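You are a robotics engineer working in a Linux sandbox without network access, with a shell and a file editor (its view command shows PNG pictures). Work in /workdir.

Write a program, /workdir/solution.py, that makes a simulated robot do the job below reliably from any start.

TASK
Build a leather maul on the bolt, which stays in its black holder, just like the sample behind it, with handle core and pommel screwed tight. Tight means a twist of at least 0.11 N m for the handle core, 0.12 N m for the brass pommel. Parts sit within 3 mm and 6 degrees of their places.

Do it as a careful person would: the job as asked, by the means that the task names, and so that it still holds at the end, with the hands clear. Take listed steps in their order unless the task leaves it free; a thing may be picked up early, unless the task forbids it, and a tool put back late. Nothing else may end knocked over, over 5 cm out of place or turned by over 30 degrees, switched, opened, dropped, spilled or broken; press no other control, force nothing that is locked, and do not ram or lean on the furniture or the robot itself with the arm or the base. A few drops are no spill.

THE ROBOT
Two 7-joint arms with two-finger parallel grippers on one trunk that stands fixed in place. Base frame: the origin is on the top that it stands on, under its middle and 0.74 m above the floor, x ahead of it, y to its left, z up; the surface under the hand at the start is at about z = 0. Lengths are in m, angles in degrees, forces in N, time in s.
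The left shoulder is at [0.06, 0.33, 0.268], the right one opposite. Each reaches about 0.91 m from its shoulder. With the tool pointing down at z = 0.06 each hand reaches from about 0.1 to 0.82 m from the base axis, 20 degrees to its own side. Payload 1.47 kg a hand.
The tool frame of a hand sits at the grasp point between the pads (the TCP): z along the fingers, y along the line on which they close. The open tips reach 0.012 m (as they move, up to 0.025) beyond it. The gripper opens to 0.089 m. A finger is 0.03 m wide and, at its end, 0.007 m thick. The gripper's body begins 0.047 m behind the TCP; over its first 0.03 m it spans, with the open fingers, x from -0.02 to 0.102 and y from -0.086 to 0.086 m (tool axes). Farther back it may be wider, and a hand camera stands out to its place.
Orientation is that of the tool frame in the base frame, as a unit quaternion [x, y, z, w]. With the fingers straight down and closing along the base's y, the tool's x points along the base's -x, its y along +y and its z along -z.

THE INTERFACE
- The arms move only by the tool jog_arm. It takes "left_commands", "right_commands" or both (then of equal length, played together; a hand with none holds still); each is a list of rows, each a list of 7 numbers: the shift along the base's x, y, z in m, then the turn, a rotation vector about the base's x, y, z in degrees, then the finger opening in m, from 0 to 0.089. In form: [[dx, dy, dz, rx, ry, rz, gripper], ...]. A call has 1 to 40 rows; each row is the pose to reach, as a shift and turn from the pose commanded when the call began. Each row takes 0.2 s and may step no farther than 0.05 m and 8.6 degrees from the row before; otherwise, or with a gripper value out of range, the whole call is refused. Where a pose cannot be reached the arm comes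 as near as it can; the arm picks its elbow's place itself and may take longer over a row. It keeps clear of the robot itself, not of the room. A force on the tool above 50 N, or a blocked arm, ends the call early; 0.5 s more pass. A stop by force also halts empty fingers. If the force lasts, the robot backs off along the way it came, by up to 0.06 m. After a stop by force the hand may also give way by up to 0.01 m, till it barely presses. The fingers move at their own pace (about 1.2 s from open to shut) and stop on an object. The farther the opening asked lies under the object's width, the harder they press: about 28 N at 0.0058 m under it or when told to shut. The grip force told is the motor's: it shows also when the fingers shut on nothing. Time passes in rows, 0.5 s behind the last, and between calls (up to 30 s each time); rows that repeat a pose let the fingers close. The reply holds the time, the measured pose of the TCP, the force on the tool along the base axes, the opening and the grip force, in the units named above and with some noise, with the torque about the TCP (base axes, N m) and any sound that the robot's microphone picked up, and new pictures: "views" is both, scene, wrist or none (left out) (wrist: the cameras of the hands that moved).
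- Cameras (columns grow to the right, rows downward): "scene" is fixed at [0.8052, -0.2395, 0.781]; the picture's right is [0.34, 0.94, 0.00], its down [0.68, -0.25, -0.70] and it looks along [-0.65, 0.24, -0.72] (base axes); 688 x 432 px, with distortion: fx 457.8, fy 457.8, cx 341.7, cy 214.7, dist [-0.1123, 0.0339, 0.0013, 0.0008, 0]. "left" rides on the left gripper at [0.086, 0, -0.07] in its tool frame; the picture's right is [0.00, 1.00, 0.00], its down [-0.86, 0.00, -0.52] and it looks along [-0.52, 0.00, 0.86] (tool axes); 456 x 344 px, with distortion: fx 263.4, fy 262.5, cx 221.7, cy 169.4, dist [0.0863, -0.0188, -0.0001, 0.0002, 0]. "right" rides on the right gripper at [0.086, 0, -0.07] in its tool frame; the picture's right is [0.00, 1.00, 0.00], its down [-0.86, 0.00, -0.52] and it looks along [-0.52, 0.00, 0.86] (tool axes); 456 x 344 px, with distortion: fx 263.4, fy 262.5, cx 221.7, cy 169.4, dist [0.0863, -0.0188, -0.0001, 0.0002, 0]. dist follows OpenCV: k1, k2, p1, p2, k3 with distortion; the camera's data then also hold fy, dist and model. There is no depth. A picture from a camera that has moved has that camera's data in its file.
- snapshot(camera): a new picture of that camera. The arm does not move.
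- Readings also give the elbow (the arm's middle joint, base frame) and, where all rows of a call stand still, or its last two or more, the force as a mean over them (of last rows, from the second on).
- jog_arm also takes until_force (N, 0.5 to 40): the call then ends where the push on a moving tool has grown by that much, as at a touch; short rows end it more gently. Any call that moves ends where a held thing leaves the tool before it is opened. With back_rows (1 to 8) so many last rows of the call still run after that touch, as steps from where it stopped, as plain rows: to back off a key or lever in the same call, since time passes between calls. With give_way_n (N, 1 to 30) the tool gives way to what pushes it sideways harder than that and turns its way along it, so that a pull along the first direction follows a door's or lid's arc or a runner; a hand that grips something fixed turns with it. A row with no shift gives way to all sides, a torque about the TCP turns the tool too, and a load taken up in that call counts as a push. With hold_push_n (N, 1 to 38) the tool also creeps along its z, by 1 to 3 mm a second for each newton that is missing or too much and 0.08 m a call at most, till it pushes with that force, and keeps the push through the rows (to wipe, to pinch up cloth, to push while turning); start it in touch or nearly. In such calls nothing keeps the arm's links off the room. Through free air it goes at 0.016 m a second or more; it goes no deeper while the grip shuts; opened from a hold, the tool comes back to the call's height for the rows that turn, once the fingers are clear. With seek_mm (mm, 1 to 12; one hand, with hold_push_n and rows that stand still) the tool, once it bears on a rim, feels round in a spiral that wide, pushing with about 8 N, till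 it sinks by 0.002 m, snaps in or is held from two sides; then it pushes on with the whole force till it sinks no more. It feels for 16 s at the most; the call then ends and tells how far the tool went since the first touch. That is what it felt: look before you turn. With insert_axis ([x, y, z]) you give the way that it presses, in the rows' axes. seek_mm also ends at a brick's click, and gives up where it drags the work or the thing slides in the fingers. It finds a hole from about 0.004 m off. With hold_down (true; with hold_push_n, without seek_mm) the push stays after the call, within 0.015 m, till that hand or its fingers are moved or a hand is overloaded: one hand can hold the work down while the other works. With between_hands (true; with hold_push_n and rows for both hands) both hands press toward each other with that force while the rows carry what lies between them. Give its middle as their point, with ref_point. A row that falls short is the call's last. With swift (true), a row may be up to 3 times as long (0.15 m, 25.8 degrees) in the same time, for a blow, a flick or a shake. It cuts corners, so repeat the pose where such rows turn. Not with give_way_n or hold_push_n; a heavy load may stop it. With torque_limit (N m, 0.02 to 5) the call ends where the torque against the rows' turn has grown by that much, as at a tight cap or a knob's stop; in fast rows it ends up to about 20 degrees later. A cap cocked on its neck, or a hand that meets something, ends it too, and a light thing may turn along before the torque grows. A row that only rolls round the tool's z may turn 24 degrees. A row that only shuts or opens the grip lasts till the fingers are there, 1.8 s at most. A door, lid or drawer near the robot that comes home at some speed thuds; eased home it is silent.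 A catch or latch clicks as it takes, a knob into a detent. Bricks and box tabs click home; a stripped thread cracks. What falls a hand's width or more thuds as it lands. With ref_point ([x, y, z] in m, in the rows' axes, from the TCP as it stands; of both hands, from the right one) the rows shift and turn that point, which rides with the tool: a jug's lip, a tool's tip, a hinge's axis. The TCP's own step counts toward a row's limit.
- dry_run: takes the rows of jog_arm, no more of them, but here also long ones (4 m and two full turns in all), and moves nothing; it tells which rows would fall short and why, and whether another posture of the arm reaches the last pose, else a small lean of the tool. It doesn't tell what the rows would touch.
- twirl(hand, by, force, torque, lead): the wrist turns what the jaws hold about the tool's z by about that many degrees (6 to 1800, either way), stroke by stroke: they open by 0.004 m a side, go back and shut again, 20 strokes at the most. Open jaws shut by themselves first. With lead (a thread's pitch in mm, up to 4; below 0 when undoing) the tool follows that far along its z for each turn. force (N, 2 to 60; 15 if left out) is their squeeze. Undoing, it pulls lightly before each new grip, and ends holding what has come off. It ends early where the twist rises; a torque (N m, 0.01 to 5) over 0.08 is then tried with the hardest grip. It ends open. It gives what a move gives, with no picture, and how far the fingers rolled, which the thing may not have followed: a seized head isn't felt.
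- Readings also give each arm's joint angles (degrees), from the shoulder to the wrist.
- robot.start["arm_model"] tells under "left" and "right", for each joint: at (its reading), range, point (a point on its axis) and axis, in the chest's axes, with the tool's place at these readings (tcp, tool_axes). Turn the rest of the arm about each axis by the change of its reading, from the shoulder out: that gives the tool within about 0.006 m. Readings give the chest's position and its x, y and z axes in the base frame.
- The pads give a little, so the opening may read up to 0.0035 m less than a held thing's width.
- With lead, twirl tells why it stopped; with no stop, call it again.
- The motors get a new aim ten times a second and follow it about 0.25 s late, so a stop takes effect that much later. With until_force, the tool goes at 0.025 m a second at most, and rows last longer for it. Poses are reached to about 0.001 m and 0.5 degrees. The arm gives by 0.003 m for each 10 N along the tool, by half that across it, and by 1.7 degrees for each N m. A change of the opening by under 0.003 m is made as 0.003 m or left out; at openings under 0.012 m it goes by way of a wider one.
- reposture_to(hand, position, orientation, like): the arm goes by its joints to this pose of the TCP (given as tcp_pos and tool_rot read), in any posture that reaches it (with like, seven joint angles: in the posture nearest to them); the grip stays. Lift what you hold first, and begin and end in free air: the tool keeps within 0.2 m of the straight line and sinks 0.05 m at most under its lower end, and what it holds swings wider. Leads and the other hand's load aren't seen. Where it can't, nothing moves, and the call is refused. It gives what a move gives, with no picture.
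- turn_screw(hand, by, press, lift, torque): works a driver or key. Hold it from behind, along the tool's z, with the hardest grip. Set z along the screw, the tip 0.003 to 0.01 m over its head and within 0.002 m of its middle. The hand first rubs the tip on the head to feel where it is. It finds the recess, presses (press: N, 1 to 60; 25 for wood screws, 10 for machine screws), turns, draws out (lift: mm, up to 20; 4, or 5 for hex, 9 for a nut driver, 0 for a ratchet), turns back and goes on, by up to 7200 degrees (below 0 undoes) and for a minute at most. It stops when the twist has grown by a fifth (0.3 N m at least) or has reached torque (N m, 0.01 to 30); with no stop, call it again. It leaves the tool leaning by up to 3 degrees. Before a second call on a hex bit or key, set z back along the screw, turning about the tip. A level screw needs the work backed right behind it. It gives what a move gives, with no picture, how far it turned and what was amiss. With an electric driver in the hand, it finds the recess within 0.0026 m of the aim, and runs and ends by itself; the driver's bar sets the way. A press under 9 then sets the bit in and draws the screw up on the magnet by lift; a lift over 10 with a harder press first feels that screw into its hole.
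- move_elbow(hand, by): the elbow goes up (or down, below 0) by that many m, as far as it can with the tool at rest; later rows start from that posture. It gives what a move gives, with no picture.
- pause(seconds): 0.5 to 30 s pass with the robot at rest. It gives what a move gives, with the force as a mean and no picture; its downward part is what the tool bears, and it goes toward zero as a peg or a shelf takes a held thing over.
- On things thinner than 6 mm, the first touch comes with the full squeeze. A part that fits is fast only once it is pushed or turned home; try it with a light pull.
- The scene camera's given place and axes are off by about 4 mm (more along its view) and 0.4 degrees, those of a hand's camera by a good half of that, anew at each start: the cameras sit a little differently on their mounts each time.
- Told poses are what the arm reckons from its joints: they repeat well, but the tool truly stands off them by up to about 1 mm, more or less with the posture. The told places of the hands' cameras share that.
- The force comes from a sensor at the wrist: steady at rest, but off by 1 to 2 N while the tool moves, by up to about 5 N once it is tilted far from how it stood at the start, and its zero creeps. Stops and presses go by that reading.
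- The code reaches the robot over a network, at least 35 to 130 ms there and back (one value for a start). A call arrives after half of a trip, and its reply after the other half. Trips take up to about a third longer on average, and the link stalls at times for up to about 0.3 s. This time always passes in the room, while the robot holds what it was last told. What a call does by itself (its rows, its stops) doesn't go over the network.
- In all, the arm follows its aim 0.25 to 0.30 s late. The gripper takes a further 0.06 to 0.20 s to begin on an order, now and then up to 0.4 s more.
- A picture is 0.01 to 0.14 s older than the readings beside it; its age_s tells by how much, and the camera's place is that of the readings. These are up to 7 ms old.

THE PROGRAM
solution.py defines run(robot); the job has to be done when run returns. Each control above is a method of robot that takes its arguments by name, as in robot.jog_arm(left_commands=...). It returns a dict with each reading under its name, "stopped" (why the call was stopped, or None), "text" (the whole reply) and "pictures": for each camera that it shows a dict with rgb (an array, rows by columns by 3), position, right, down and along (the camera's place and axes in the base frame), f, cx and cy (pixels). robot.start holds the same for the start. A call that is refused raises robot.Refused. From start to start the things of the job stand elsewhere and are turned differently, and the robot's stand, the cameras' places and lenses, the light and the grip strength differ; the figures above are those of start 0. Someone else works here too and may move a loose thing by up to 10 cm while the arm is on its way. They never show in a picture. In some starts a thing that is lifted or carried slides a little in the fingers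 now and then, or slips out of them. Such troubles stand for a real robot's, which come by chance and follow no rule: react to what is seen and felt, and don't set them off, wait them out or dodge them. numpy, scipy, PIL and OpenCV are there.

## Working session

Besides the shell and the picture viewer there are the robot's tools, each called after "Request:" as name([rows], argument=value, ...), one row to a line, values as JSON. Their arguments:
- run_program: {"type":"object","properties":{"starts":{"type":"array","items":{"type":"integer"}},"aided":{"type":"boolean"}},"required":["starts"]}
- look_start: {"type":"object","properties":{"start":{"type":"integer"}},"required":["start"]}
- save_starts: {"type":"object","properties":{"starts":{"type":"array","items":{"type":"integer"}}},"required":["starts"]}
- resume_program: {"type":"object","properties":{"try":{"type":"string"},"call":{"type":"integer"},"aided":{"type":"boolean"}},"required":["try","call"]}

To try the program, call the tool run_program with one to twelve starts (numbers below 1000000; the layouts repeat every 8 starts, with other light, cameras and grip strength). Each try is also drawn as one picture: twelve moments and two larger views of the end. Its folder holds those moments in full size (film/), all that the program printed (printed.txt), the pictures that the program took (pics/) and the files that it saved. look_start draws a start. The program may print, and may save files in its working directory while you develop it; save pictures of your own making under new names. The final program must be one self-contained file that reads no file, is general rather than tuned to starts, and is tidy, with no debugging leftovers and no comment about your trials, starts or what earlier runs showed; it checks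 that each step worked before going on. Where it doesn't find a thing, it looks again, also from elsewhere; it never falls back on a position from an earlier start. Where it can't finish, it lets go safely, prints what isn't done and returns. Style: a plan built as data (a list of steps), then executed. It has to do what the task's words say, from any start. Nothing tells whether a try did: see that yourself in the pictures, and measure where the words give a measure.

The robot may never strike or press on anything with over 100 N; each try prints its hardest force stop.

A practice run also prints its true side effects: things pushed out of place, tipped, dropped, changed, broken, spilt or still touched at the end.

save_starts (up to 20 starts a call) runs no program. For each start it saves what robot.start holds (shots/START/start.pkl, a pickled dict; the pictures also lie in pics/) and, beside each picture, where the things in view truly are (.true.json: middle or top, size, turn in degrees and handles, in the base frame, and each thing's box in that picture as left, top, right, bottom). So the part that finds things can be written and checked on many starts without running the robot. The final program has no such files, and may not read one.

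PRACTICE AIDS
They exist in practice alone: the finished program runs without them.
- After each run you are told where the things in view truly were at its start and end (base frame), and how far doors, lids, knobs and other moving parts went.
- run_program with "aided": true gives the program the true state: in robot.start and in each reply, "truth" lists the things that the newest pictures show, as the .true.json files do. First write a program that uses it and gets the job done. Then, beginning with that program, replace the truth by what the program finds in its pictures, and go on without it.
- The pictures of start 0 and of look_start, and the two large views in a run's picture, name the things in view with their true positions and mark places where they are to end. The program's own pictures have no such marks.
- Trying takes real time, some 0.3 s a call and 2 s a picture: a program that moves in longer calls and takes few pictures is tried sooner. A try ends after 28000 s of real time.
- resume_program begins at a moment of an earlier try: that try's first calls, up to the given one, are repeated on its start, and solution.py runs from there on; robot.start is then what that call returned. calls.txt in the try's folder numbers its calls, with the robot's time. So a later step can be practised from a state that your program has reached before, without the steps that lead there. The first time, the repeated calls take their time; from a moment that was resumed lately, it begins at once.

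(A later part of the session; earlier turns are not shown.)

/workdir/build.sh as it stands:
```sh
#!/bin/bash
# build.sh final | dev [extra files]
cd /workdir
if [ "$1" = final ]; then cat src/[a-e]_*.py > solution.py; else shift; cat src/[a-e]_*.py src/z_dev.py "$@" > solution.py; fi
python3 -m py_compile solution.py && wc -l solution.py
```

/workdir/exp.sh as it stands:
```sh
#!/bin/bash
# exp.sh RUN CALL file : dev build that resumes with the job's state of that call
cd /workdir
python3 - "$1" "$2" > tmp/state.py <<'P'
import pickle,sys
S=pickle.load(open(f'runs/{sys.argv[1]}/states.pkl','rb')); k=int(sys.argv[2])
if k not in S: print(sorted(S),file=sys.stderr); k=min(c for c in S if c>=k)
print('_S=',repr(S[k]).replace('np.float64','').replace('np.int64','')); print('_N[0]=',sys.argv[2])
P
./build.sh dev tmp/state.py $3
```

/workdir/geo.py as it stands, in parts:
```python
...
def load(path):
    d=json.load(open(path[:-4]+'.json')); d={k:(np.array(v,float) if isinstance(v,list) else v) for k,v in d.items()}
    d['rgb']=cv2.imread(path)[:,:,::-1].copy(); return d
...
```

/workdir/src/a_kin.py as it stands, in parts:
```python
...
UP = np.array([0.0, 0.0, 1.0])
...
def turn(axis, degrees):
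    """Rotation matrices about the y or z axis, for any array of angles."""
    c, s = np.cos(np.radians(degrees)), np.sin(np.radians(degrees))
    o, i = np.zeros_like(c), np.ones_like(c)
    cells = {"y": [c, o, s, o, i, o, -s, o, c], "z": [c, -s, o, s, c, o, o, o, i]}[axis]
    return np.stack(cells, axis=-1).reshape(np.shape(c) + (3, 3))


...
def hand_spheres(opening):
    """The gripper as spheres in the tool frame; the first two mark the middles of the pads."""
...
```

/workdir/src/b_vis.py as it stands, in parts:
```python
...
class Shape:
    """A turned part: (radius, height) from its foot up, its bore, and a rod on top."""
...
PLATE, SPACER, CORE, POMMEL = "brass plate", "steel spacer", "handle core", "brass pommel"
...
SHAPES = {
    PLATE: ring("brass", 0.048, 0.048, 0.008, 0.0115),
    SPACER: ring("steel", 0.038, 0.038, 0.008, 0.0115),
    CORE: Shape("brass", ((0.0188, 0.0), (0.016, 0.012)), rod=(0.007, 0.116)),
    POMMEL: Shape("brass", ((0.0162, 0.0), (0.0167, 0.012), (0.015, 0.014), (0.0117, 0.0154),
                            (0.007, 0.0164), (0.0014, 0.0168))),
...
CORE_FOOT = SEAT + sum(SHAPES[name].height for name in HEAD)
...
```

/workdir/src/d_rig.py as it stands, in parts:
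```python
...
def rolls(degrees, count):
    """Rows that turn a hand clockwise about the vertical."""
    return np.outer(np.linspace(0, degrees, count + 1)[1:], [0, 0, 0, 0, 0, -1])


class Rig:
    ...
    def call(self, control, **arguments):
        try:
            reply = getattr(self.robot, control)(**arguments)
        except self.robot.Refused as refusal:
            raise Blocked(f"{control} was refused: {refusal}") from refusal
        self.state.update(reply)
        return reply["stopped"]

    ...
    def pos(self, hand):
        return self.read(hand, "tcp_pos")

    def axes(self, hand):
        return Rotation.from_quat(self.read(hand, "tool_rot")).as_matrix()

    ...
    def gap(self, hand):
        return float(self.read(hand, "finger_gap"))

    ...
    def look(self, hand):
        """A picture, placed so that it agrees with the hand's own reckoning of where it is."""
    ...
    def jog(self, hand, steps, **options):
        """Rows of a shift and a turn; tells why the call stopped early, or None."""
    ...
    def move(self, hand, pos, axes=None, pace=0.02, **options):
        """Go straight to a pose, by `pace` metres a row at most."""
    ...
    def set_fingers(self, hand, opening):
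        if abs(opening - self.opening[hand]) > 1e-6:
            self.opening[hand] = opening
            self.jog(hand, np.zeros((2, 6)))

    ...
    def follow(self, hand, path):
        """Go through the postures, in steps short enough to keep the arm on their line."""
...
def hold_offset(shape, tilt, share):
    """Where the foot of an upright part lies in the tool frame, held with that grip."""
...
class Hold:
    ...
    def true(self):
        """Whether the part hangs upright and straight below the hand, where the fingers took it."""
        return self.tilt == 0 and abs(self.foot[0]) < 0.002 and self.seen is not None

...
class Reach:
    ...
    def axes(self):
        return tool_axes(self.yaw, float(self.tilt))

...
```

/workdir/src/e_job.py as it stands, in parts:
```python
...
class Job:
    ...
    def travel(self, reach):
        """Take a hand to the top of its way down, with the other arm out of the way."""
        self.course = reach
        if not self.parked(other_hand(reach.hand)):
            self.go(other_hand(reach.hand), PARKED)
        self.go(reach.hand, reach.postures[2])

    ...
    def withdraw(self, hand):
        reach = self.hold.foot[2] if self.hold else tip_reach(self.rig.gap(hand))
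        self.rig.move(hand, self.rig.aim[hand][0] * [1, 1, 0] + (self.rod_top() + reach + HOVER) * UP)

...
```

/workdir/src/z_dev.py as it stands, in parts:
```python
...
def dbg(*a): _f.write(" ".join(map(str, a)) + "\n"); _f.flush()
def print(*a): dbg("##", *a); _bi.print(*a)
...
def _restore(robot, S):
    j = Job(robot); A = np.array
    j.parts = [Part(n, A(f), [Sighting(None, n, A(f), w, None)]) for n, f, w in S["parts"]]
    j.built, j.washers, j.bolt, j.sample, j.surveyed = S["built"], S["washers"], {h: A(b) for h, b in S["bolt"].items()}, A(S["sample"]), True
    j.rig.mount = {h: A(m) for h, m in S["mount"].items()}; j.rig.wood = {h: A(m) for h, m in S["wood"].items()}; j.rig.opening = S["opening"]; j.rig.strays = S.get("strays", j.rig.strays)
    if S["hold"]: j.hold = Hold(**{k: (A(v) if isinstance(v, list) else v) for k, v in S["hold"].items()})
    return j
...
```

View /workdir/runs/017_start17/film.png

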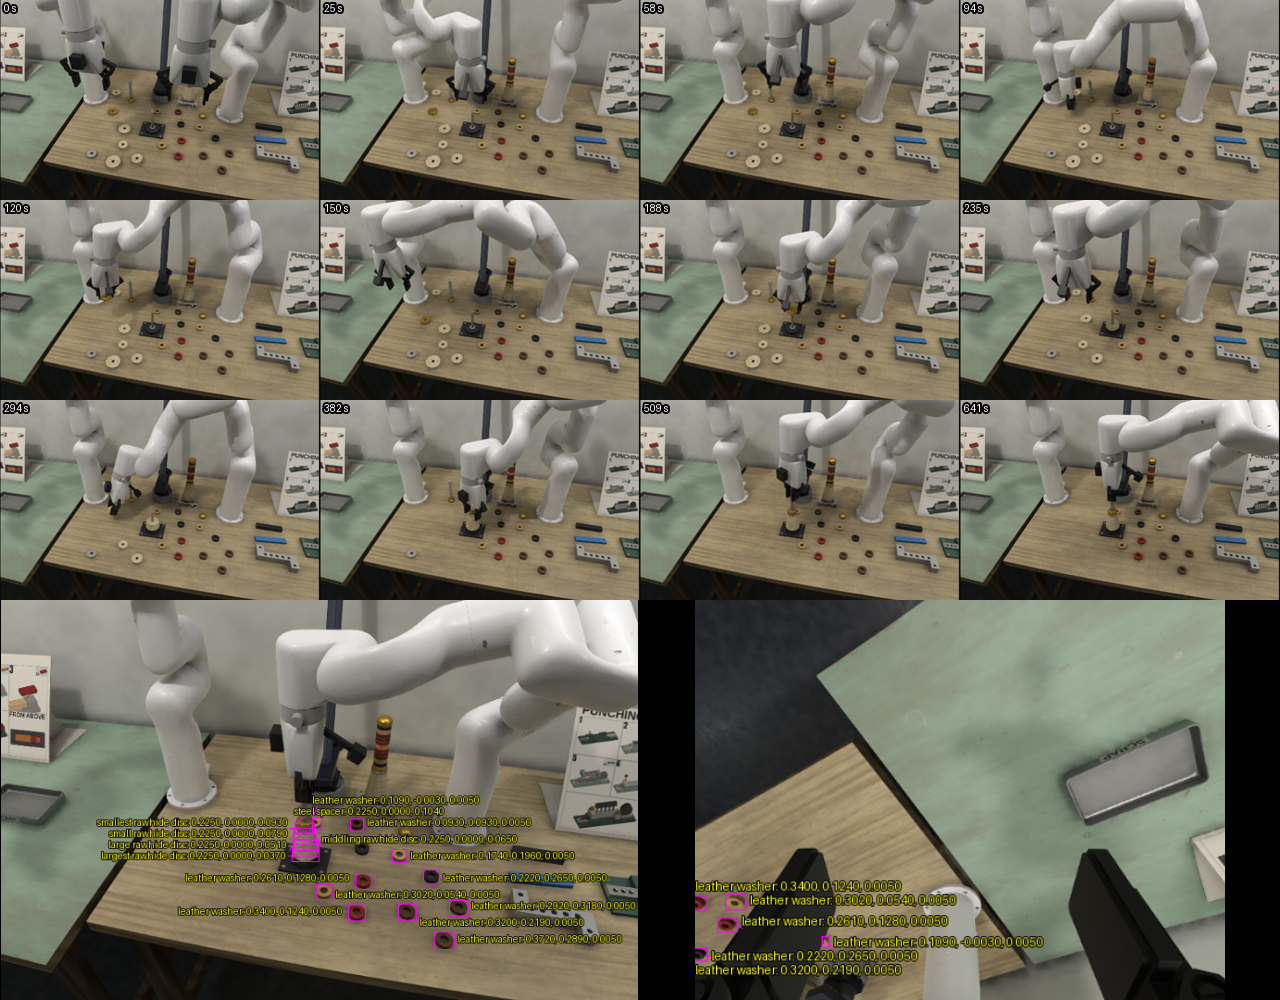

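```bash
cd /workdir && ls shots/1 shots/1/pics; python3 - <<'E'
import json,glob
for f in sorted(glob.glob('shots/*/pics/*.true.json'))[:60]:
    d=json.load(open(f))
    L=d if isinstance(d,list) else d.get('things',d)
    names=set(t.get('name') or t.get('thing') for t in L)
    print(f,len(L),[n for n in names if 'washer' not in n and 'disc' not in n])
print(json.dumps(L[0]))
E
```

```text
shots/1:
pics
start.pkl

shots/1/pics:
000_left.json
000_left.png
000_left.true.json
000_right.json
000_right.png
000_right.true.json
000_scene.json
000_scene.png
000_scene.true.json
shots/0/pics/000_left.true.json 16 ['wide brass plate', 'steel spacer']
shots/0/pics/000_right.true.json 16 ['wide brass plate', 'steel spacer']
shots/0/pics/000_scene.true.json 16 ['wide brass plate', 'steel spacer']
shots/1/pics/000_left.true.json 16 ['wide brass plate', 'steel spacer']
shots/1/pics/000_right.true.json 16 ['wide brass plate', 'steel spacer']
shots/1/pics/000_scene.true.json 16 ['wide brass plate', 'steel spacer']
shots/10/pics/000_left.true.json 16 ['wide brass plate', 'steel spacer']
shots/10/pics/000_right.true.json 16 ['wide brass plate', 'steel spacer']
shots/10/pics/000_scene.true.json 16 ['wide brass plate', 'steel spacer']
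shots/11/pics/000_left.true.json 16 ['wide brass plate', 'steel spacer']
shots/11/pics/000_right.true.json 16 ['wide brass plate', 'steel spacer']
shots/11/pics/000_scene.true.json 16 ['wide brass plate', 'steel spacer']
shots/12/pics/000_left.true.json 16 ['wide brass plate', 'steel spacer']
shots/12/pics/000_right.true.json 16 ['wide brass plate', 'steel spacer']
shots/12/pics/000_scene.true.json 16 ['wide brass plate', 'steel spacer']
shots/13/pics/000_left.true.json 16 ['wide brass plate', 'steel spacer']
shots/13/pics/000_right.true.json 16 ['wide brass plate', 'steel spacer']
shots/13/pics/000_scene.true.json 16 ['wide brass plate', 'steel spacer']
shots/14/pics/000_left.true.json 16 ['wide brass plate', 'steel spacer']
shots/14/pics/000_right.true.json 16 ['wide brass plate', 'steel spacer']
shots/14/pics/000_scene.true.json 16 ['wide brass plate', 'steel spacer']
shots/15/pics/000_left.true.json 16 ['wide brass plate', 'steel spacer']
shots/15/pics/000_right.true.json 16 ['wide brass plate', 'steel spacer']
shots/15/pics/000_scene.true.json 16 ['wide brass plate', 'steel spacer']
shots/2/pics/000_left.true.json 16 ['wide brass plate', 'steel spacer']
shots/2/pics/000_right.true.json 16 ['wide brass plate', 'steel spacer']
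shots/2/pics/000_scene.true.json 16 ['wide brass plate', 'steel spacer']
shots/3/pics/000_left.true.json 16 ['wide brass plate', 'steel spacer']
shots/3/pics/000_right.true.json 16 ['wide brass plate', 'steel spacer']
shots/3/pics/000_scene.true.json 16 ['wide brass plate', 'steel spacer']
shots/4/pics/000_left.true.json 16 ['wide brass plate', 'steel spacer']
shots/4/pics/000_right.true.json 16 ['wide brass plate', 'steel spacer']
shots/4/pics/000_scene.true.json 16 ['wide brass plate', 'steel spacer']
shots/5/pics/000_left.true.json 16 ['wide brass plate', 'steel spacer']
shots/5/pics/000_right.true.json 16 ['wide brass plate', 'steel spacer']
shots/5/pics/000_scene.true.json 16 ['wide brass plate', 'steel spacer']
shots/6/pics/000_left.true.json 16 ['wide brass plate', 'steel spacer']
shots/6/pics/000_right.true.json 16 ['wide brass plate', 'steel spacer']
shots/6/pics/000_scene.true.json 16 ['wide brass plate', 'steel spacer']
shots/7/pics/000_left.true.json 16 ['wide brass plate', 'steel spacer']
shots/7/pics/000_right.true.json 16 ['wide brass plate', 'steel spacer']
shots/7/pics/000_scene.true.json 16 ['wide brass plate', 'steel spacer']
shots/8/pics/000_left.true.json 16 ['wide brass plate', 'steel spacer']
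shots/8/pics/000_right.true.json 16 ['wide brass plate', 'steel spacer']
shots/8/pics/000_scene.true.json 16 ['wide brass plate', 'steel spacer']
shots/9/pics/000_left.true.json 16 ['wide brass plate', 'steel spacer']
shots/9/pics/000_right.true.json 16 ['wide brass plate', 'steel spacer']
shots/9/pics/000_scene.true.json 16 ['wide brass plate', 'steel spacer']
{"name": "wide brass plate", "centre": [0.148, -0.208, 0.004], "size": [0.048, 0.048, 0.008], "yaw": 121.0, "tilt": 0, "foot_top_z": [0.0, 0.008], "box": [297, 166, 316, 180]}
```

```bash
cd /workdir && cat > tmp/e1.py <<'E'
def _truth(rig, h):
    rig.call("snapshot", camera=h)
    dbg("   truth", [(t["name"], t["centre"], t["yaw"], t["tilt"]) for t in rig.state.get("truth", []) if "washer" not in t["name"] and "disc" not in t["name"]], len(rig.state.get("truth", [])))
def _experiment(robot):
    j = _restore(robot, _S); rig = j.rig; h = "left"
    j.hold = None
    rig.opening[h] = rig.gap(h)
    _truth(rig, h)
    rig.set_fingers(h, 0.0)
    for k in range(4):
        rig.jog(h, rolls(10, 5)[[0,1,2,3,4,4,4]])
        _truth(rig, h)
    rig.set_fingers(h, 0.026)
    _truth(rig, h)
    j.withdraw(h)
    _truth(rig, h)
    rig.call("snapshot", camera="scene")
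    dbg(rig.state.get("truth"))
E
./exp.sh 016_start17 285 tmp/e1.py
```

```text
1582 solution.py[43, 54, 56, 81, 102, 120, 140, 147, 166, 208, 226, 244, 264, 295]
```

Request:
resume_program(try="016_start17", call=285, aided=true)

```text
start 17: the program ran to its end; ended at 581 s after 15 calls; force stops 0; side effects: none; picture: runs/018_start17/film.png
truly, at the start (base frame, m): wide brass plate middle [0.148, -0.208, 0.004], turned 121.0 degrees; largest rawhide disc middle [0.416, -0.108, 0.007], turned 85.0 degrees; large rawhide disc middle [0.249, -0.116, 0.007], turned 92.0 degrees; middling rawhide disc middle [0.016, -0.236, 0.007], turned 126.0 degrees; small rawhide disc middle [0.385, -0.025, 0.007], turned 69.0 degrees; smallest rawhide disc middle [0.332, -0.097, 0.007], turned 97.0 degrees; steel spacer middle [0.395, -0.204, 0.004], turned 112.0 degrees; leather washer middle [0.222, 0.265, 0.005], turned 88.0 degrees; leather washer middle [0.302, 0.054, 0.005], turned 122.0 degrees; leather washer middle [0.093, 0.093, 0.005], turned 70.0 degrees; leather washer middle [0.372, 0.289, 0.005], turned 65.0 degrees; leather washer middle [0.261, 0.128, 0.005], turned 85.0 degrees; leather washer middle [0.174, 0.196, 0.005], turned 95.0 degrees; leather washer middle [0.34, 0.124, 0.005], turned 61.0 degrees; leather washer middle [0.292, 0.318, 0.005], turned 88.0 degrees; leather washer middle [0.32, 0.219, 0.005], turned 68.0 degrees
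truly, at the end (base frame, m): largest rawhide disc middle [0.224, 0.0, 0.037], turned 74.0 degrees; large rawhide disc middle [0.224, 0.0, 0.051], turned 98.0 degrees; middling rawhide disc middle [0.225, 0.0, 0.065], turned 159.0 degrees; small rawhide disc middle [0.225, 0.0, 0.079], turned 51.0 degrees; smallest rawhide disc middle [0.225, 0.0, 0.093], turned 90.0 degrees; steel spacer middle [0.225, 0.0, 0.104], turned 104.0 degrees; leather washer middle [0.222, 0.265, 0.005], turned 88.0 degrees; leather washer middle [0.302, 0.054, 0.005], turned 122.0 degrees; leather washer middle [0.093, 0.093, 0.005], turned 70.0 degrees; leather washer middle [0.372, 0.289, 0.005], turned 65.0 degrees; leather washer middle [0.261, 0.128, 0.005], turned 85.0 degrees; leather washer middle [0.174, 0.196, 0.005], turned 95.0 degrees; leather washer middle [0.34, 0.124, 0.005], turned 61.0 degrees; leather washer middle [0.292, 0.318, 0.005], turned 88.0 degrees; leather washer middle [0.32, 0.219, 0.005], turned 68.0 degrees; leather washer middle [0.109, -0.003, 0.005], turned 65.0 degrees
```

```bash
cd /workdir && cat runs/018_start17/dbg.txt | cut -c1-400
```

```text
286 snap left
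   truth [('steel spacer', [0.225, 0.0, 0.104], 106.0, 0)] 16
287 568.8 jog_a l [226.6  -0.6 203.2] [ 86 -19 -21 139  -7  59 -34] F [ 0.  -0.3 -0.1] T [ 50  50 -10] g 14.0/22 {n: 2, d: [0.0, 0.0, 0.0, 0.0, 0.0, 0.0, 0.0]} 
288 570.9 jog_a l [226.6  -0.7 203.2] [ 87 -19 -22 139  -8  59 -43] F [-0.2 -0.2  0. ] T [20 90 80] g 14.0/22 {n: 7, d: [0.0, 0.0, 0.0, 0.0, 0.0, -10.0, 0.0]} 
289 snap left
   truth [('steel spacer', [0.226, 0.0, 0.104], 104.0, 1)] 16
290 573.0 jog_a l [226.3  -0.5 203.2] [ 88 -19 -23 139  -8  59 -53] F [-0.1 -0.4  0.1] T [ 60 100  60] g 14.0/22 {n: 7, d: [0.0, 0.0, 0.0, 0.0, 0.0, -10.0, 0.0]} 
291 snap left
   truth [('steel spacer', [0.226, 0.0, 0.104], 104.0, 0)] 16
292 575.2 jog_a l [226.8  -0.4 203.2] [ 89 -19 -24 139  -9  59 -63] F [ 0.  -0.1  0. ] T [ 30 100  80] g 14.0/22 {n: 7, d: [0.0, 0.0, 0.0, 0.0, 0.0, -10.0, 0.0]} 
293 snap left
   truth [('steel spacer', [0.226, 0.0, 0.104], 104.0, 1)] 16
294 577.6 jog_a l [226.5  -0.6 203.3] [ 90 -19 -25 139  -9  60 -72] F [-0.6 -0.2 -0.2] T [20 40 60] g 14.0/22 {n: 7, d: [0.0, 0.0, 0.0, 0.0, 0.0, -10.0, 0.0]} 
295 snap left
   truth [('steel spacer', [0.227, 0.0, 0.104], 104.0, 1)] 16
296 579.1 jog_a l [226.5  -0.6 203.2] [ 90 -19 -25 139  -9  60 -72] F [ 0.2 -0.1 -0.2] T [ 20  20 -10] g 26.5/0 {n: 2, d: [0.0, 0.0, 0.0, 0.0, 0.0, 0.0, 26.0]} 
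297 snap left
   truth [('steel spacer', [0.225, 0.0, 0.104], 104.0, 0)] 16
298 581.1 jog_a l [227.3  -0.6 304.4] [ 91 -23 -23 125  -9  77 -71] F [ 0.6 -0.3  0.2] T [ 50  80 -10] g 26.5/0 {n: 6, d: [0.0, 0.0, 100.6, 0.0, 0.0, 0.0, 26.0]} 
299 snap left
   truth [('steel spacer', [0.225, 0.0, 0.104], 104.0, 0)] 16
300 snap scene
[{'name': 'largest rawhide disc', 'centre': [0.224, 0.0, 0.037], 'size': [0.058, 0.058, 0.014], 'yaw': 74.0, 'tilt': 0, 'foot_top_z': [0.03, 0.044]}, {'name': 'large rawhide disc', 'centre': [0.224, 0.0, 0.051], 'size': [0.054, 0.054, 0.014], 'yaw': 98.0, 'tilt': 0, 'foot_top_z': [0.044, 0.058]}, {'name': 'middling rawhide disc', 'centre': [0.225, 0.0, 0.065], 'size': [0.05, 0.05, 0.014], 'yaw': 1
end real 228
```

```bash
cd /workdir && cat > tmp/e1.py <<'E'
def _experiment(robot):
    j = _restore(robot, _S); rig = j.rig; h = "left"
    j.hold = None
    rig.opening[h] = rig.gap(h)
    rig.set_fingers(h, 0.026)
    j.withdraw(h)
    collar = Shape("brass", SHAPES[CORE].profile)
    foot = j.bolt[h] * [1, 1, 0] + CORE_FOOT * UP
    rig.set_fingers(h, 0.056)
    reach = j.reach(h, foot, hold_offset(collar, 80, 0.7), 80, (0.008, 0.135), hand_spheres(0.056), enough=0.03)
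    dbg("reach", reach.yaw, reach.clearance, reach.postures)
    j.travel(reach)
    rig.look(h)
    rig.follow(h, reach.postures[1:2])
    rig.look(h)
    rig.move(h, reach.pos, reach.axes, pace=0.004, until_force=6)
    rig.look(h)
    rig.call("pause", seconds=1.0) if 0 else rig.jog(h, np.zeros((4, 6)))
    rig.set_fingers(h, 0.0)
    rig.jog(h, np.zeros((4, 6)))
    rig.call("snapshot", camera="scene")
    for k in range(14):
        rig.jog(h, rolls(3, 3)[[0, 1, 2, 2, 2, 2]], ref_point=(foot - rig.pos(h)).tolist())
        rig.aim[h] = (rig.pos(h), rig.axes(h))
    rig.look(h)
    rig.set_fingers(h, 0.056)
    rig.jog(h, np.zeros((4, 6)))
    rig.look(h)
E
./exp.sh 016_start17 285 tmp/e1.py
```

```text
1592 solution.py[43, 54, 56, 81, 102, 120, 140, 147, 166, 208, 226, 244, 264, 295]
```

Request:
resume_program(try="016_start17", call=285)

```text
start 17: the program ran to its end; ended at 617 s after 34 calls; force stops 0; side effects: none; picture: runs/019_start17/film.png
truly, at the start (base frame, m): wide brass plate middle [0.148, -0.208, 0.004], turned 121.0 degrees; largest rawhide disc middle [0.416, -0.108, 0.007], turned 85.0 degrees; large rawhide disc middle [0.249, -0.116, 0.007], turned 92.0 degrees; middling rawhide disc middle [0.016, -0.236, 0.007], turned 126.0 degrees; small rawhide disc middle [0.385, -0.025, 0.007], turned 69.0 degrees; smallest rawhide disc middle [0.332, -0.097, 0.007], turned 97.0 degrees; steel spacer middle [0.395, -0.204, 0.004], turned 112.0 degrees; leather washer middle [0.222, 0.265, 0.005], turned 88.0 degrees; leather washer middle [0.302, 0.054, 0.005], turned 122.0 degrees; leather washer middle [0.093, 0.093, 0.005], turned 70.0 degrees; leather washer middle [0.372, 0.289, 0.005], turned 65.0 degrees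; leather washer middle [0.261, 0.128, 0.005], turned 85.0 degrees; leather washer middle [0.174, 0.196, 0.005], turned 95.0 degrees; leather washer middle [0.34, 0.124, 0.005], turned 61.0 degrees; leather washer middle [0.292, 0.318, 0.005], turned 88.0 degrees; leather washer middle [0.32, 0.219, 0.005], turned 68.0 degrees
truly, at the end (base frame, m): largest rawhide disc middle [0.225, 0.0, 0.037], turned 73.0 degrees; large rawhide disc middle [0.225, 0.0, 0.051], turned 97.0 degrees; middling rawhide disc middle [0.225, 0.0, 0.065], turned 158.0 degrees; small rawhide disc middle [0.225, 0.0, 0.079], turned 51.0 degrees; smallest rawhide disc middle [0.225, 0.0, 0.093], turned 89.0 degrees; steel spacer middle [0.225, 0.0, 0.104], turned 104.0 degrees; leather washer middle [0.222, 0.265, 0.005], turned 88.0 degrees; leather washer middle [0.302, 0.054, 0.005], turned 122.0 degrees; leather washer middle [0.093, 0.093, 0.005], turned 70.0 degrees; leather washer middle [0.372, 0.289, 0.005], turned 65.0 degrees; leather washer middle [0.261, 0.128, 0.005], turned 85.0 degrees; leather washer middle [0.174, 0.196, 0.005], turned 95.0 degrees; leather washer middle [0.34, 0.124, 0.005], turned 61.0 degrees; leather washer middle [0.109, -0.003, 0.005], turned 65.0 degrees; leather washer middle [0.169, 0.115, 0.005], turned 87.0 degrees; handle core middle [0.225, 0.0, 0.171], turned 28.0 degrees
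```

```bash
cd /workdir && cat runs/019_start17/dbg.txt | cut -c1-260; ls runs/019_start17/pics
```

```text
286 568.3 jog_a l [226.7  -0.6 203.2] [ 86 -19 -21 139  -7  59 -34] F [ 0.4 -0.4 -0.1] T [ 70  60 -10] g 26.0/0 {n: 2, d: [0.0, 0.0, 0.0, 0.0, 0.0, 0.0, 26.0]} 
287 570.2 jog_a l [226.7  -0.5 303.9] [ 84 -22 -18 125  -6  76 -34] F [ 0.7 -0.1  0.1] T [30 90  0] g 26.0/0 {n: 6, d: [0.0, 0.0, 100.7, 0.0, 0.0, 0.0, 26.0]} 
288 571.8 jog_a l [226.7  -0.6 304. ] [ 84 -22 -18 125  -6  76 -34] F [ 0.6 -0.1 -0.1] T [30 80  0] g 55.9/0 {n: 2, d: [0.0, 0.0, 0.0, 0.0, 0.0, 0.0, 56.0]} 
reach -160.0 0.008040811479582865 [[ 144.3  -74.4 -108.3  122.2   -0.    74.1 -111.8]
 [ 144.4  -74.4 -108.3  114.6    0.    81.6 -111.8]
 [ 143.1  -79.6  -89.9  112.8   -0.    83.8  -92.9]]
289 573.7 repos l [266.8  -5.2 354.3] [104 -24 -36 115 -13  83 -52] F [ 0.7 -0.1  0. ] T [ 20 100   0] g 55.9/0 {dq: 4} 
290 575.0 repos l [318.7  -9.8 366.3] [129 -24 -60 103 -21  89 -70] F [ 0.5 -0.3 -0.1] T [60 60  0] g 55.9/0 {dq: 3} 
291 576.4 repos l [318.1   8.2 315.2] [138 -52 -76 108 -11  87 -81] F [ 0.5  0.1 -0.1] T [-30  70 -20] g 55.9/0 {dq: 1} 
292 577.8 repos l [278.6  -5.7 264.4] [143 -80 -90 113   0  84 -93] F [ 0.9 -0.2 -0.4] T [-30  80 -90] g 55.9/0 {dq: 0} 
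293 snap left
294 579.2 repos l [279.6  19.9 136.5] [ 144  -76 -107  115   -2   82 -110] F [ 0.6  0.  -0.4] T [-20  70 -70] g 55.9/0 {dq: 2} 
295 snap left
296 582.4 jog_a l [236.6   4.  128.6] [ 143  -77 -107  122   -3   74 -110] F [ 0.6  0.1 -0.4] T [-30  70 -40] g 55.9/0 {until_force: 6, n: 12, d: [-42.6, -15.5, -8.0, 0.0, -0.0, 0.0, 56.0]} 
297 snap left
298 583.9 jog_a l [236.7   4.1 128.7] [ 143  -77 -107  122   -3   74 -110] F [ 0.7  0.  -0.4] T [-30  80 -60] g 55.9/0 {n: 4, d: [0.0, 0.0, 0.0, 0.0, 0.0, 0.0, 56.0]} 
299 585.6 jog_a l [236.7   4.1 128.9] [ 143  -77 -107  122   -2   74 -110] F [ 0.8 -0.3  0. ] T [  0  80 -50] g 35.6/22 {n: 2, d: [0.0, 0.0, 0.0, 0.0, 0.0, 0.0, 0.0]} 
300 587.0 jog_a l [236.7   4.1 128.9] [ 143  -77 -107  122   -2   74 -110] F [0.7 0.  0. ] T [  0  90 -40] g 35.6/22 {n: 4, d: [0.0, 0.0, 0.0, 0.0, 0.0, 0.0, 0.0]} 
301 snap scene
302 589.0 jog_a l [237.1   3.5 129. ] [ 146  -77 -107  120   -3   77 -110] F [0.5 0.2 0.2] T [-20  80  80] g 35.6/22 {ref_point: [-0.011429462749270342, -0.004254257697020523, -0.020899999999999974], n: 6, d: [0.0, 0.0, 0.0, 0.0, 0.0, -3.0, 0.0]} 
303 590.9 jog_a l [237.1   2.9 129. ] [ 148  -78 -107  117   -4   80 -110] F [ 0.7  0.  -0.1] T [-40 100  60] g 35.6/22 {ref_point: [-0.011829462749270353, -0.003654257697020523, -0.02099999999999999], n: 6, d: [0.0, 0.0, 0.0, 0.0, 0.0, -3.0, 0.0]} 
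304 592.7 jog_a l [237.2   2.4 129.2] [ 150  -78 -107  114   -4   83 -110] F [0.4 0.5 0. ] T [-50 110 120] g 35.6/22 {ref_point: [-0.011829462749270353, -0.003054257697020523, -0.02099999999999999], n: 6, d: [0.0, 0.0, 0.0, 0.0, 0.0, -3.0, 0.0]} 
305 594.6 jog_a l [237.3   1.3 129.7] [ 153  -79 -108  111   -4   86 -110] F [0.6 1.1 2.9] T [-40 110 130] g 35.1/22 {ref_point: [-0.011929462749270342, -0.0025542576970205228, -0.021199999999999997], n: 6, d: [0.0, 0.0, 0.0, 0.0, 0.0, -3.0, 0.0]} 
306 596.5 jog_a l [237.    0.5 130.1] [ 156  -79 -108  109   -5   89 -110] F [-0.4  1.   3.8] T [-40 140 120] g 35.1/22 {ref_point: [-0.012029462749270359, -0.0014542576970205227, -0.021699999999999997], n: 6, d: [0.0, 0.0, 0.0, 0.0, 0.0, -3.0, 0.0]} 
307 598.3 jog_a l [236.8   0.2 130.5] [ 158  -80 -108  106   -6   92 -110] F [-0.6  0.7  3.3] T [-30 170 150] g 34.8/22 {ref_point: [-0.011729462749270336, -0.0006542576970205228, -0.02209999999999998], n: 6, d: [0.0, 0.0, 0.0, 0.0, 0.0, -3.0, 0.0]} 
308 600.2 jog_a l [236.4  -0.4 131. ] [ 161  -79 -108  103   -6   95 -111] F [-1.2  1.6  5.2] T [  0 160 180] g 34.3/22 {ref_point: [-0.011529462749270358, -0.00035425769702052286, -0.022499999999999992], n: 6, d: [0.0, 0.0, 0.0, 0.0, 0.0, -3.0, 0.0]} 
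309 602.0 jog_a l [236.2  -0.9 131.4] [ 164  -80 -108  100   -6   99 -112] F [-1.2  0.9  5.2] T [ 30 140  50] g 34.1/22 {ref_point: [-0.011129462749270347, 0.0002457423029794772, -0.022999999999999993], n: 6, d: [0.0, 0.0, 0.0, 0.0, 0.0, -3.0, 0.0]} 
310 603.9 jog_a l [235.8  -1.3 131.4] [ 166  -80 -108   98   -7  101 -112] F [-1.4  1.   5.6] T [ 20 130  50] g 33.5/22 {ref_point: [-0.010929462749270341, 0.0007457423029794772, -0.023399999999999976], n: 6, d: [0.0, 0.0, 0.0, 0.0, 0.0, -3.0, 0.0]} 
311 605.7 jog_a l [235.6  -2.3 131.7] [ 169  -80 -108   95   -7  104 -112] F [-1.3  1.7  7.6] T [ 70 210 140] g 33.5/22 {ref_point: [-0.010529462749270357, 0.0011457423029794772, -0.023399999999999976], n: 6, d: [0.0, 0.0, 0.0, 0.0, 0.0, -3.0, 0.0]} 
312 607.6 jog_a l [235.7  -2.7 131.9] [ 171  -81 -108   93   -8  107 -113] F [-1.2  1.3  7. ] T [ 40 210 180] g 33.5/22 {ref_point: [-0.010329462749270352, 0.002145742302979477, -0.0237], n: 6, d: [0.0, 0.0, 0.0, 0.0, 0.0, -3.0, 0.0]} 
313 609.5 jog_a l [236.   -3.2 131.9] [ 174  -81 -108   90   -9  110 -113] F [-1.1  1.8  8.1] T [ 80 140 260] g 33.5/22 {ref_point: [-0.01042946274927034, 0.002545742302979477, -0.023899999999999977], n: 6, d: [0.0, 0.0, 0.0, 0.0, 0.0, -3.0, 0.0]} 
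314 611.3 jog_a l [235.5  -4.  131.9] [ 175  -86 -104   87  -13  114 -110] F [-1.4  1.7  8.2] T [ 60 160 200] g 33.3/23 {ref_point: [-0.010729462749270335, 0.003045742302979477, -0.023899999999999977], n: 6, d: [0.0, 0.0, 0.0, 0.0, 0.0, -3.0, 0.0]} 
315 613.6 jog_a l [235.4  -3.5 132.1] [ 175  -99  -93   84  -22  120 -100] F [-1.7 -2.3  7.3] T [-110  190  300] g 33.3/22 {ref_point: [-0.010229462749270335, 0.003845742302979477, -0.023899999999999977], n: 6, d: [0.0, 0.0, 0.0, 0.0, 0.0, -3.0, 0.0]} 
316 snap left
317 615.5 jog_a l [235.3  -3.7 132. ] [ 175  -99  -93   84  -22  120 -100] F [ 0.6  0.3 -0.2] T [ 0 40 40] g 55.6/0 {n: 2, d: [0.0, 0.0, 0.0, 0.0, 0.0, 0.0, 56.0]} 
318 617.0 jog_a l [235.2  -3.7 132. ] [ 175  -99  -93   84  -22  120 -100] F [ 0.5  0.3 -0.3] T [10 50 40] g 55.6/0 {n: 4, d: [0.0, 0.0, 0.0, 0.0, 0.0, 0.0, 56.0]} 
319 snap left
end real 372
338_left.json
338_left.png
340_left.json
340_left.png
342_left.json
342_left.png
346_scene.json
346_scene.png
361_left.json
361_left.png
364_left.json
364_left.png
```

```bash
cd /workdir && python3 - <<'E'
import cv2,numpy as np
p='runs/019_start17/pics/'
a=[cv2.imread(p+f) for f in ('340_left.png','342_left.png','361_left.png')]
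s=cv2.imread(p+'346_scene.png')[130:400,230:470]
s=cv2.resize(s,None,fx=344/270,fy=344/270)
cv2.imwrite('tmp/v.png',np.hstack(a+[s[:344]]))
E
cat > tmp/e1.py <<'E'
def _truth(rig, h):
    rig.call("snapshot", camera=h)
    dbg("   truth", [(t["name"], t["centre"], t["yaw"], t["tilt"]) for t in rig.state.get("truth", []) if "washer" not in t["name"] and "disc" not in t["name"]], len(rig.state.get("truth", [])))
def _experiment(robot):
    j = _restore(robot, _S); rig = j.rig; h = "left"
    j.hold = None
    rig.opening[h] = rig.gap(h)
    rig.set_fingers(h, 0.026)
    j.withdraw(h)
    collar = Shape("brass", SHAPES[CORE].profile)
    foot = j.bolt[h] * [1, 1, 0] + CORE_FOOT * UP
    rig.set_fingers(h, 0.056)
    reach = j.reach(h, foot, hold_offset(collar, 80, 0.7), 80, (0.008, 0.135), hand_spheres(0.056), enough=0.005, yaws=np.arange(-140,-100,5.))
    dbg("reach", reach.yaw, reach.clearance, reach.postures)
    j.travel(reach)
    rig.follow(h, reach.postures[1:2])
    rig.move(h, reach.pos, reach.axes, pace=0.004, until_force=6)
    _truth(rig, h)
    rig.jog(h, np.zeros((4, 6)))
    rig.set_fingers(h, 0.0)
    rig.jog(h, np.zeros((4, 6)))
    _truth(rig, h)
    for k in range(9):
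        arm = rig.aim[h][0] - foot
        rows = np.array([np.append(turn("z", a) @ arm - arm, [0, 0, a]) for a in (-1.5, -3., -3., -3., -3.)])
        rig.jog(h, rows)
        _truth(rig, h)
    rig.set_fingers(h, 0.056)
    rig.jog(h, np.zeros((4, 6)))
    _truth(rig, h)
E
./exp.sh 016_start17 285 tmp/e1.py
```

```text
1594 solution.py[43, 54, 56, 81, 102, 120, 140, 147, 166, 208, 226, 244, 264, 295]
```

View /workdir/tmp/v.png

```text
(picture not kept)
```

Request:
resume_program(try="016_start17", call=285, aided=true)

```text
start 17: the program ran to its end; ended at 604 s after 33 calls; force stops 0; side effects: none; picture: runs/020_start17/film.png
truly, at the start (base frame, m): wide brass plate middle [0.148, -0.208, 0.004], turned 121.0 degrees; largest rawhide disc middle [0.416, -0.108, 0.007], turned 85.0 degrees; large rawhide disc middle [0.249, -0.116, 0.007], turned 92.0 degrees; middling rawhide disc middle [0.016, -0.236, 0.007], turned 126.0 degrees; small rawhide disc middle [0.385, -0.025, 0.007], turned 69.0 degrees; smallest rawhide disc middle [0.332, -0.097, 0.007], turned 97.0 degrees; steel spacer middle [0.395, -0.204, 0.004], turned 112.0 degrees; leather washer middle [0.222, 0.265, 0.005], turned 88.0 degrees; leather washer middle [0.302, 0.054, 0.005], turned 122.0 degrees; leather washer middle [0.093, 0.093, 0.005], turned 70.0 degrees; leather washer middle [0.372, 0.289, 0.005], turned 65.0 degrees; leather washer middle [0.261, 0.128, 0.005], turned 85.0 degrees; leather washer middle [0.174, 0.196, 0.005], turned 95.0 degrees; leather washer middle [0.34, 0.124, 0.005], turned 61.0 degrees; leather washer middle [0.292, 0.318, 0.005], turned 88.0 degrees; leather washer middle [0.32, 0.219, 0.005], turned 68.0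 degrees
truly, at the end (base frame, m): largest rawhide disc middle [0.225, 0.0, 0.037], turned 73.0 degrees; large rawhide disc middle [0.225, 0.0, 0.051], turned 97.0 degrees; middling rawhide disc middle [0.225, 0.0, 0.065], turned 158.0 degrees; small rawhide disc middle [0.225, 0.0, 0.079], turned 51.0 degrees; smallest rawhide disc middle [0.225, 0.0, 0.093], turned 89.0 degrees; steel spacer middle [0.225, 0.0, 0.104], turned 104.0 degrees; leather washer middle [0.302, 0.054, 0.005], turned 122.0 degrees; leather washer middle [0.093, 0.093, 0.005], turned 70.0 degrees; leather washer middle [0.372, 0.289, 0.005], turned 65.0 degrees; leather washer middle [0.261, 0.128, 0.005], turned 85.0 degrees; leather washer middle [0.174, 0.196, 0.005], turned 95.0 degrees; leather washer middle [0.34, 0.124, 0.005], turned 61.0 degrees; leather washer middle [0.292, 0.318, 0.005], turned 88.0 degrees; leather washer middle [0.32, 0.219, 0.005], turned 68.0 degrees; leather washer middle [0.109, -0.003, 0.005], turned 65.0 degrees; leather washer middle [0.169, 0.115, 0.005], turned 87.0 degrees
```

```bash
cd /workdir && cat runs/020_start17/dbg.txt | grep -v snap | cut -c1-150
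```

```text
286 568.3 jog_a l [226.7  -0.6 203.2] [ 86 -19 -21 139  -7  59 -34] F [ 0.4 -0.4 -0.1] T [ 70  60 -10] g 26.0/0 {n: 2, d: [0.0, 0.0, 0.0, 0.0, 0.0, 0.
287 570.2 jog_a l [226.6  -0.3 303.3] [ 84 -22 -18 125  -6  76 -34] F [0.5 0.1 0. ] T [-10  80   0] g 26.0/0 {n: 6, d: [0.0, 0.0, 100.7, 0.0, 0.0, 0.0
288 571.8 jog_a l [226.6  -0.2 303.7] [ 84 -22 -18 125  -6  76 -34] F [0.5 0.1 0. ] T [ 0 70  0] g 55.9/0 {n: 2, d: [0.0, 0.0, 0.0, 0.0, 0.0, 0.0, 56.
reach -130.0 0.005 [[ 130.1  -48.6 -108.3  147.1   39.5   51.1 -138.5]
 [ 126.3  -43.5 -110.8  143.7   37.5   60.9 -138.5]
 [ 103.2  -47.   -81.2  144.9   35.9   65.7 -118.1]]
289 573.6 repos l [245.2  33.8 287.3] [ 91 -33 -48 135  17  72 -78] F [ 0.8 -0.1 -0.2] T [  0 110 -70] g 55.9/0 {dq: 2} 
290 575.3 repos l [262.   43.8 263.8] [ 104  -48  -82  145   36   66 -118] F [ 0.8 -0.2 -0.2] T [ -20   50 -140] g 55.9/0 {dq: 0} 
291 577.1 repos l [262.4  43.5 136.8] [ 125  -47 -109  144   34   59 -136] F [ 0.5 -0.1 -0.3] T [ -40   60 -100] g 55.9/0 {dq: 3} 
292 580.1 jog_a l [232.9   8.9 128.7] [ 130  -50 -108  147   38   50 -137] F [ 0.8 -0.3 -0.3] T [ -40   70 -140] g 55.9/0 {until_force: 6, n: 12, d: [
   truth [('steel spacer', [0.225, 0.0, 0.104], 106.0, 0)] 16
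294 581.7 jog_a l [233.2   9.1 128.7] [ 130  -50 -108  147   38   50 -137] F [ 0.8 -0.4 -0.2] T [ -20   60 -140] g 55.9/0 {n: 4, d: [0.0, 0.0, 0.0, 0.
295 583.4 jog_a l [233.2   9.1 128.6] [ 130  -50 -108  147   38   50 -137] F [ 0.7 -0.1 -0.1] T [ -20   70 -110] g 35.6/22 {n: 2, d: [0.0, 0.0, 0.0, 0
296 584.9 jog_a l [233.2   9.1 128.7] [ 130  -50 -108  147   38   50 -137] F [ 0.7 -0.2  0.1] T [ -10   70 -140] g 35.6/22 {n: 4, d: [0.0, 0.0, 0.0, 0
   truth [('steel spacer', [0.225, 0.0, 0.104], 106.0, 0)] 16
298 586.6 jog_a l [234.1   8.7 128.5] [ 132  -50 -109  145   35   53 -136] F [1.  0.4 0.4] T [-20  70 -30] g 35.6/22 {n: 5, d: [0.5, -0.4, 0.0, 0.0, 0
   truth [('steel spacer', [0.225, 0.0, 0.104], 104.0, 0)] 16
300 588.4 jog_a l [234.6   8.3 128.6] [ 134  -50 -111  142   34   56 -135] F [0.5 0.3 0.4] T [-30  70  30] g 35.6/22 {n: 5, d: [0.4, -0.4, 0.0, 0.0, 0
   truth [('steel spacer', [0.225, 0.0, 0.104], 104.0, 0)] 16
302 590.1 jog_a l [234.6   7.7 128.9] [ 137  -50 -112  140   32   58 -134] F [ 0.8 -0.2  1. ] T [-50  60  40] g 35.6/22 {n: 5, d: [0.4, -0.5, 0.0, 0.0
   truth [('steel spacer', [0.225, 0.0, 0.104], 104.0, 0)] 16
304 592.1 jog_a l [235.2   7.  129.5] [ 139  -51 -113  138   30   61 -133] F [0.3 0.2 4.4] T [-100   40   40] g 35.1/22 {n: 5, d: [0.4, -0.5, 0.0, 0.0
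   truth [('steel spacer', [0.226, 0.0, 0.104], 104.0, 0)] 16
306 593.8 jog_a l [234.8   6.5 129.5] [ 141  -52 -114  135   27   64 -132] F [0.1 0.4 4.6] T [-90 120  50] g 35.1/22 {n: 5, d: [0.4, -0.5, 0.0, 0.0, 0
   truth [('steel spacer', [0.226, 0.0, 0.104], 104.0, 0)] 16
308 595.6 jog_a l [235.    5.7 129.9] [ 144  -53 -115  132   25   66 -131] F [-1.2  0.3  4. ] T [-70 130  60] g 35.1/22 {n: 5, d: [0.3, -0.5, 0.0, 0.0
   truth [('steel spacer', [0.226, 0.0, 0.104], 104.0, 0)] 16
310 597.3 jog_a l [234.9   5.1 130.5] [ 146  -53 -116  130   23   69 -130] F [-1.2  0.7  4.4] T [-40 170  30] g 34.8/22 {n: 5, d: [0.3, -0.5, 0.0, 0.0
   truth [('steel spacer', [0.226, 0.0, 0.104], 104.0, 0)] 16
312 599.1 jog_a l [234.6   4.8 130.7] [ 148  -54 -117  127   22   72 -130] F [-1.3 -0.8  6.8] T [-60 180  60] g 34.3/21 {n: 5, d: [0.3, -0.6, 0.0, 0.0
   truth [('steel spacer', [0.226, 0.0, 0.104], 104.0, 0)] 16
314 600.8 jog_a l [234.8   3.8 131.1] [ 151  -55 -117  124   20   74 -128] F [-1.2  0.4  6.2] T [  0 210 -50] g 34.1/22 {n: 5, d: [0.3, -0.6, 0.0, 0.0
   truth [('steel spacer', [0.226, 0.0, 0.104], 104.0, 0)] 16
316 602.8 jog_a l [234.7   3.9 131.1] [ 151  -55 -117  124   20   74 -128] F [ 0.6 -0.2 -0.3] T [-20  70 -80] g 55.9/0 {n: 2, d: [0.0, 0.0, 0.0, 0.0, 
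317 604.3 jog_a l [234.7   3.9 131.1] [ 151  -55 -117  124   20   74 -128] F [ 0.8 -0.1 -0.4] T [-30  90 -90] g 55.9/0 {n: 4, d: [0.0, 0.0, 0.0, 0.0, 
   truth [('steel spacer', [0.225, 0.0, 0.104], 104.0, 0)] 16
end real 329
```

```bash
cd /workdir && cat > tmp/e1.py <<'E'
def _experiment(robot):
    j = _restore(robot, _S); rig = j.rig; h = "left"
    for by, t, f in ((90, .08, 40), (90, .08, 40), (90, .06, 40), (-240, .3, 40), (480, .08, 40), (90, .08, 40), (-240, .3, 40), (480, .07, 40), (90, .07, 40)):
        rig.call("twirl", hand=h, by=by, torque=t, force=f, lead=1.5 * np.sign(by))
E
./exp.sh 016_start17 285 tmp/e1.py
```

```text
1568 solution.py[43, 54, 56, 81, 102, 120, 140, 147, 166, 208, 226, 244, 264, 295]
```

Request:
resume_program(try="016_start17", call=285)

```text
start 17: the program ran to its end; ended at 700 s after 9 calls; force stops 0; side effects: none; picture: runs/021_start17/film.png
truly, at the start (base frame, m): wide brass plate middle [0.148, -0.208, 0.004], turned 121.0 degrees; largest rawhide disc middle [0.416, -0.108, 0.007], turned 85.0 degrees; large rawhide disc middle [0.249, -0.116, 0.007], turned 92.0 degrees; middling rawhide disc middle [0.016, -0.236, 0.007], turned 126.0 degrees; small rawhide disc middle [0.385, -0.025, 0.007], turned 69.0 degrees; smallest rawhide disc middle [0.332, -0.097, 0.007], turned 97.0 degrees; steel spacer middle [0.395, -0.204, 0.004], turned 112.0 degrees; leather washer middle [0.222, 0.265, 0.005], turned 88.0 degrees; leather washer middle [0.302, 0.054, 0.005], turned 122.0 degrees; leather washer middle [0.093, 0.093, 0.005], turned 70.0 degrees; leather washer middle [0.372, 0.289, 0.005], turned 65.0 degrees; leather washer middle [0.261, 0.128, 0.005], turned 85.0 degrees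; leather washer middle [0.174, 0.196, 0.005], turned 95.0 degrees; leather washer middle [0.34, 0.124, 0.005], turned 61.0 degrees; leather washer middle [0.292, 0.318, 0.005], turned 88.0 degrees; leather washer middle [0.32, 0.219, 0.005], turned 68.0 degrees
truly, at the end (base frame, m): largest rawhide disc middle [0.225, 0.0, 0.037], turned 75.0 degrees; large rawhide disc middle [0.225, 0.0, 0.051], turned 99.0 degrees; middling rawhide disc middle [0.226, 0.0, 0.065], turned 160.0 degrees; small rawhide disc middle [0.226, 0.0, 0.079], turned 53.0 degrees; smallest rawhide disc middle [0.225, 0.0, 0.093], turned 92.0 degrees; steel spacer middle [0.226, 0.0, 0.104], turned 106.0 degrees; leather washer middle [0.222, 0.265, 0.005], turned 88.0 degrees; leather washer middle [0.302, 0.054, 0.005], turned 122.0 degrees; leather washer middle [0.093, 0.093, 0.005], turned 70.0 degrees; leather washer middle [0.372, 0.289, 0.005], turned 65.0 degrees; leather washer middle [0.261, 0.128, 0.005], turned 85.0 degrees; leather washer middle [0.174, 0.196, 0.005], turned 95.0 degrees; leather washer middle [0.34, 0.124, 0.005], turned 61.0 degrees; leather washer middle [0.292, 0.318, 0.005], turned 88.0 degrees; leather washer middle [0.32, 0.219, 0.005], turned 68.0 degrees; leather washer middle [0.109, -0.003, 0.005], turned 65.0 degrees
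```

```bash
cd /workdir && cat runs/021_start17/dbg.txt | grep -v snap | cut -c1-250
```

```text
286 579.8 twirl l [226.9  -0.6 203.1] [ 86 -19 -22 139  -8  59 -47] F [ 0.7 -0.3 -0.3] T [ 40 110   0] g 22.4/0 {by: 90, torque: 0.08, force: 40, lead: np.float64(1.5)} the twist at the wrist rose to the torque asked for
     > fingers rolled: 1.0 | strokes: 2 | stopped: the twist at the wrist rose to the torque asked for
287 592.4 twirl l [226.6  -0.5 202.9] [ 87 -19 -23 139  -8  59 -64] F [ 0.9 -0.2  0. ] T [ 30 140   0] g 22.4/0 {by: 90, torque: 0.08, force: 40, lead: np.float64(1.5)} the twist at the wrist rose to the torque asked for
     > fingers rolled: 10.0 | strokes: 2 | stopped: the twist at the wrist rose to the torque asked for
288 604.8 twirl l [226.4  -0.5 202.8] [ 88 -19 -23 139  -8  59 -75] F [ 0.3 -0.3  0. ] T [ 40  40 -10] g 22.4/0 {by: 90, torque: 0.06, force: 40, lead: np.float64(1.5)} the twist at the wrist rose to the torque asked for
     > fingers rolled: 1.0 | strokes: 2 | stopped: the twist at the wrist rose to the torque asked for
289 617.1 twirl l [225.8  -0.8 203.4] [ 47 -18  15 139   6  59 154] F [0.6 0.1 0.1] T [-10  90  10] g 22.1/0 {by: -240, torque: 0.3, force: 40, lead: np.float64(-1.5)} 
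     > fingers rolled: -240.0 | strokes: 2
290 633.7 twirl l [226.2  -0.6 202.2] [ 56 -17   6 139   2  59  37] F [ 0.4 -0.2  0.1] T [ 40  60 -10] g 22.4/0 {by: 480, torque: 0.08, force: 40, lead: np.float64(1.5)} the twist at the wrist rose to the torque asked for
     > fingers rolled: 160.0 | strokes: 3 | stopped: the twist at the wrist rose to the torque asked for
291 646.3 twirl l [225.7  -0.7 202.1] [ 58 -17   5 139   2  59  22] F [ 0.4  0.1 -0.1] T [-10  50   0] g 22.4/0 {by: 90, torque: 0.08, force: 40, lead: np.float64(1.5)} the twist at the wrist rose to the torque asked for
     > fingers rolled: 10.0 | strokes: 2 | stopped: the twist at the wrist rose to the torque asked for
292 670.7 twirl l [225.   -0.2 202.7] [ 42 -19  20 139   8  59  77] F [ 0.5 -0.4 -0.2] T [60 70  0] g 22.4/0 {by: -240, torque: 0.3, force: 40, lead: np.float64(-1.5)} 
     > fingers rolled: -240.0 | strokes: 3
293 687.6 twirl l [225.   -0.4 201.7] [ 58 -18   5 140   2  58 -67] F [ 0.3 -0.1 -0.2] T [ 20  50 -10] g 22.4/0 {by: 480, torque: 0.07, force: 40, lead: np.float64(1.5)} the twist at the wrist rose to the torque asked for
     > fingers rolled: 195.0 | strokes: 3 | stopped: the twist at the wrist rose to the torque asked for
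294 700.4 twirl l [225.   -0.7 201.6] [ 59 -18   4 140   2  58 -77] F [ 0.1  0.  -0.5] T [ 0 10  0] g 22.1/0 {by: 90, torque: 0.07, force: 40, lead: np.float64(1.5)} the twist at the wrist rose to the torque asked for
     > fingers rolled: 2.0 | strokes: 2 | stopped: the twist at the wrist rose to the torque asked for
end real 665
```

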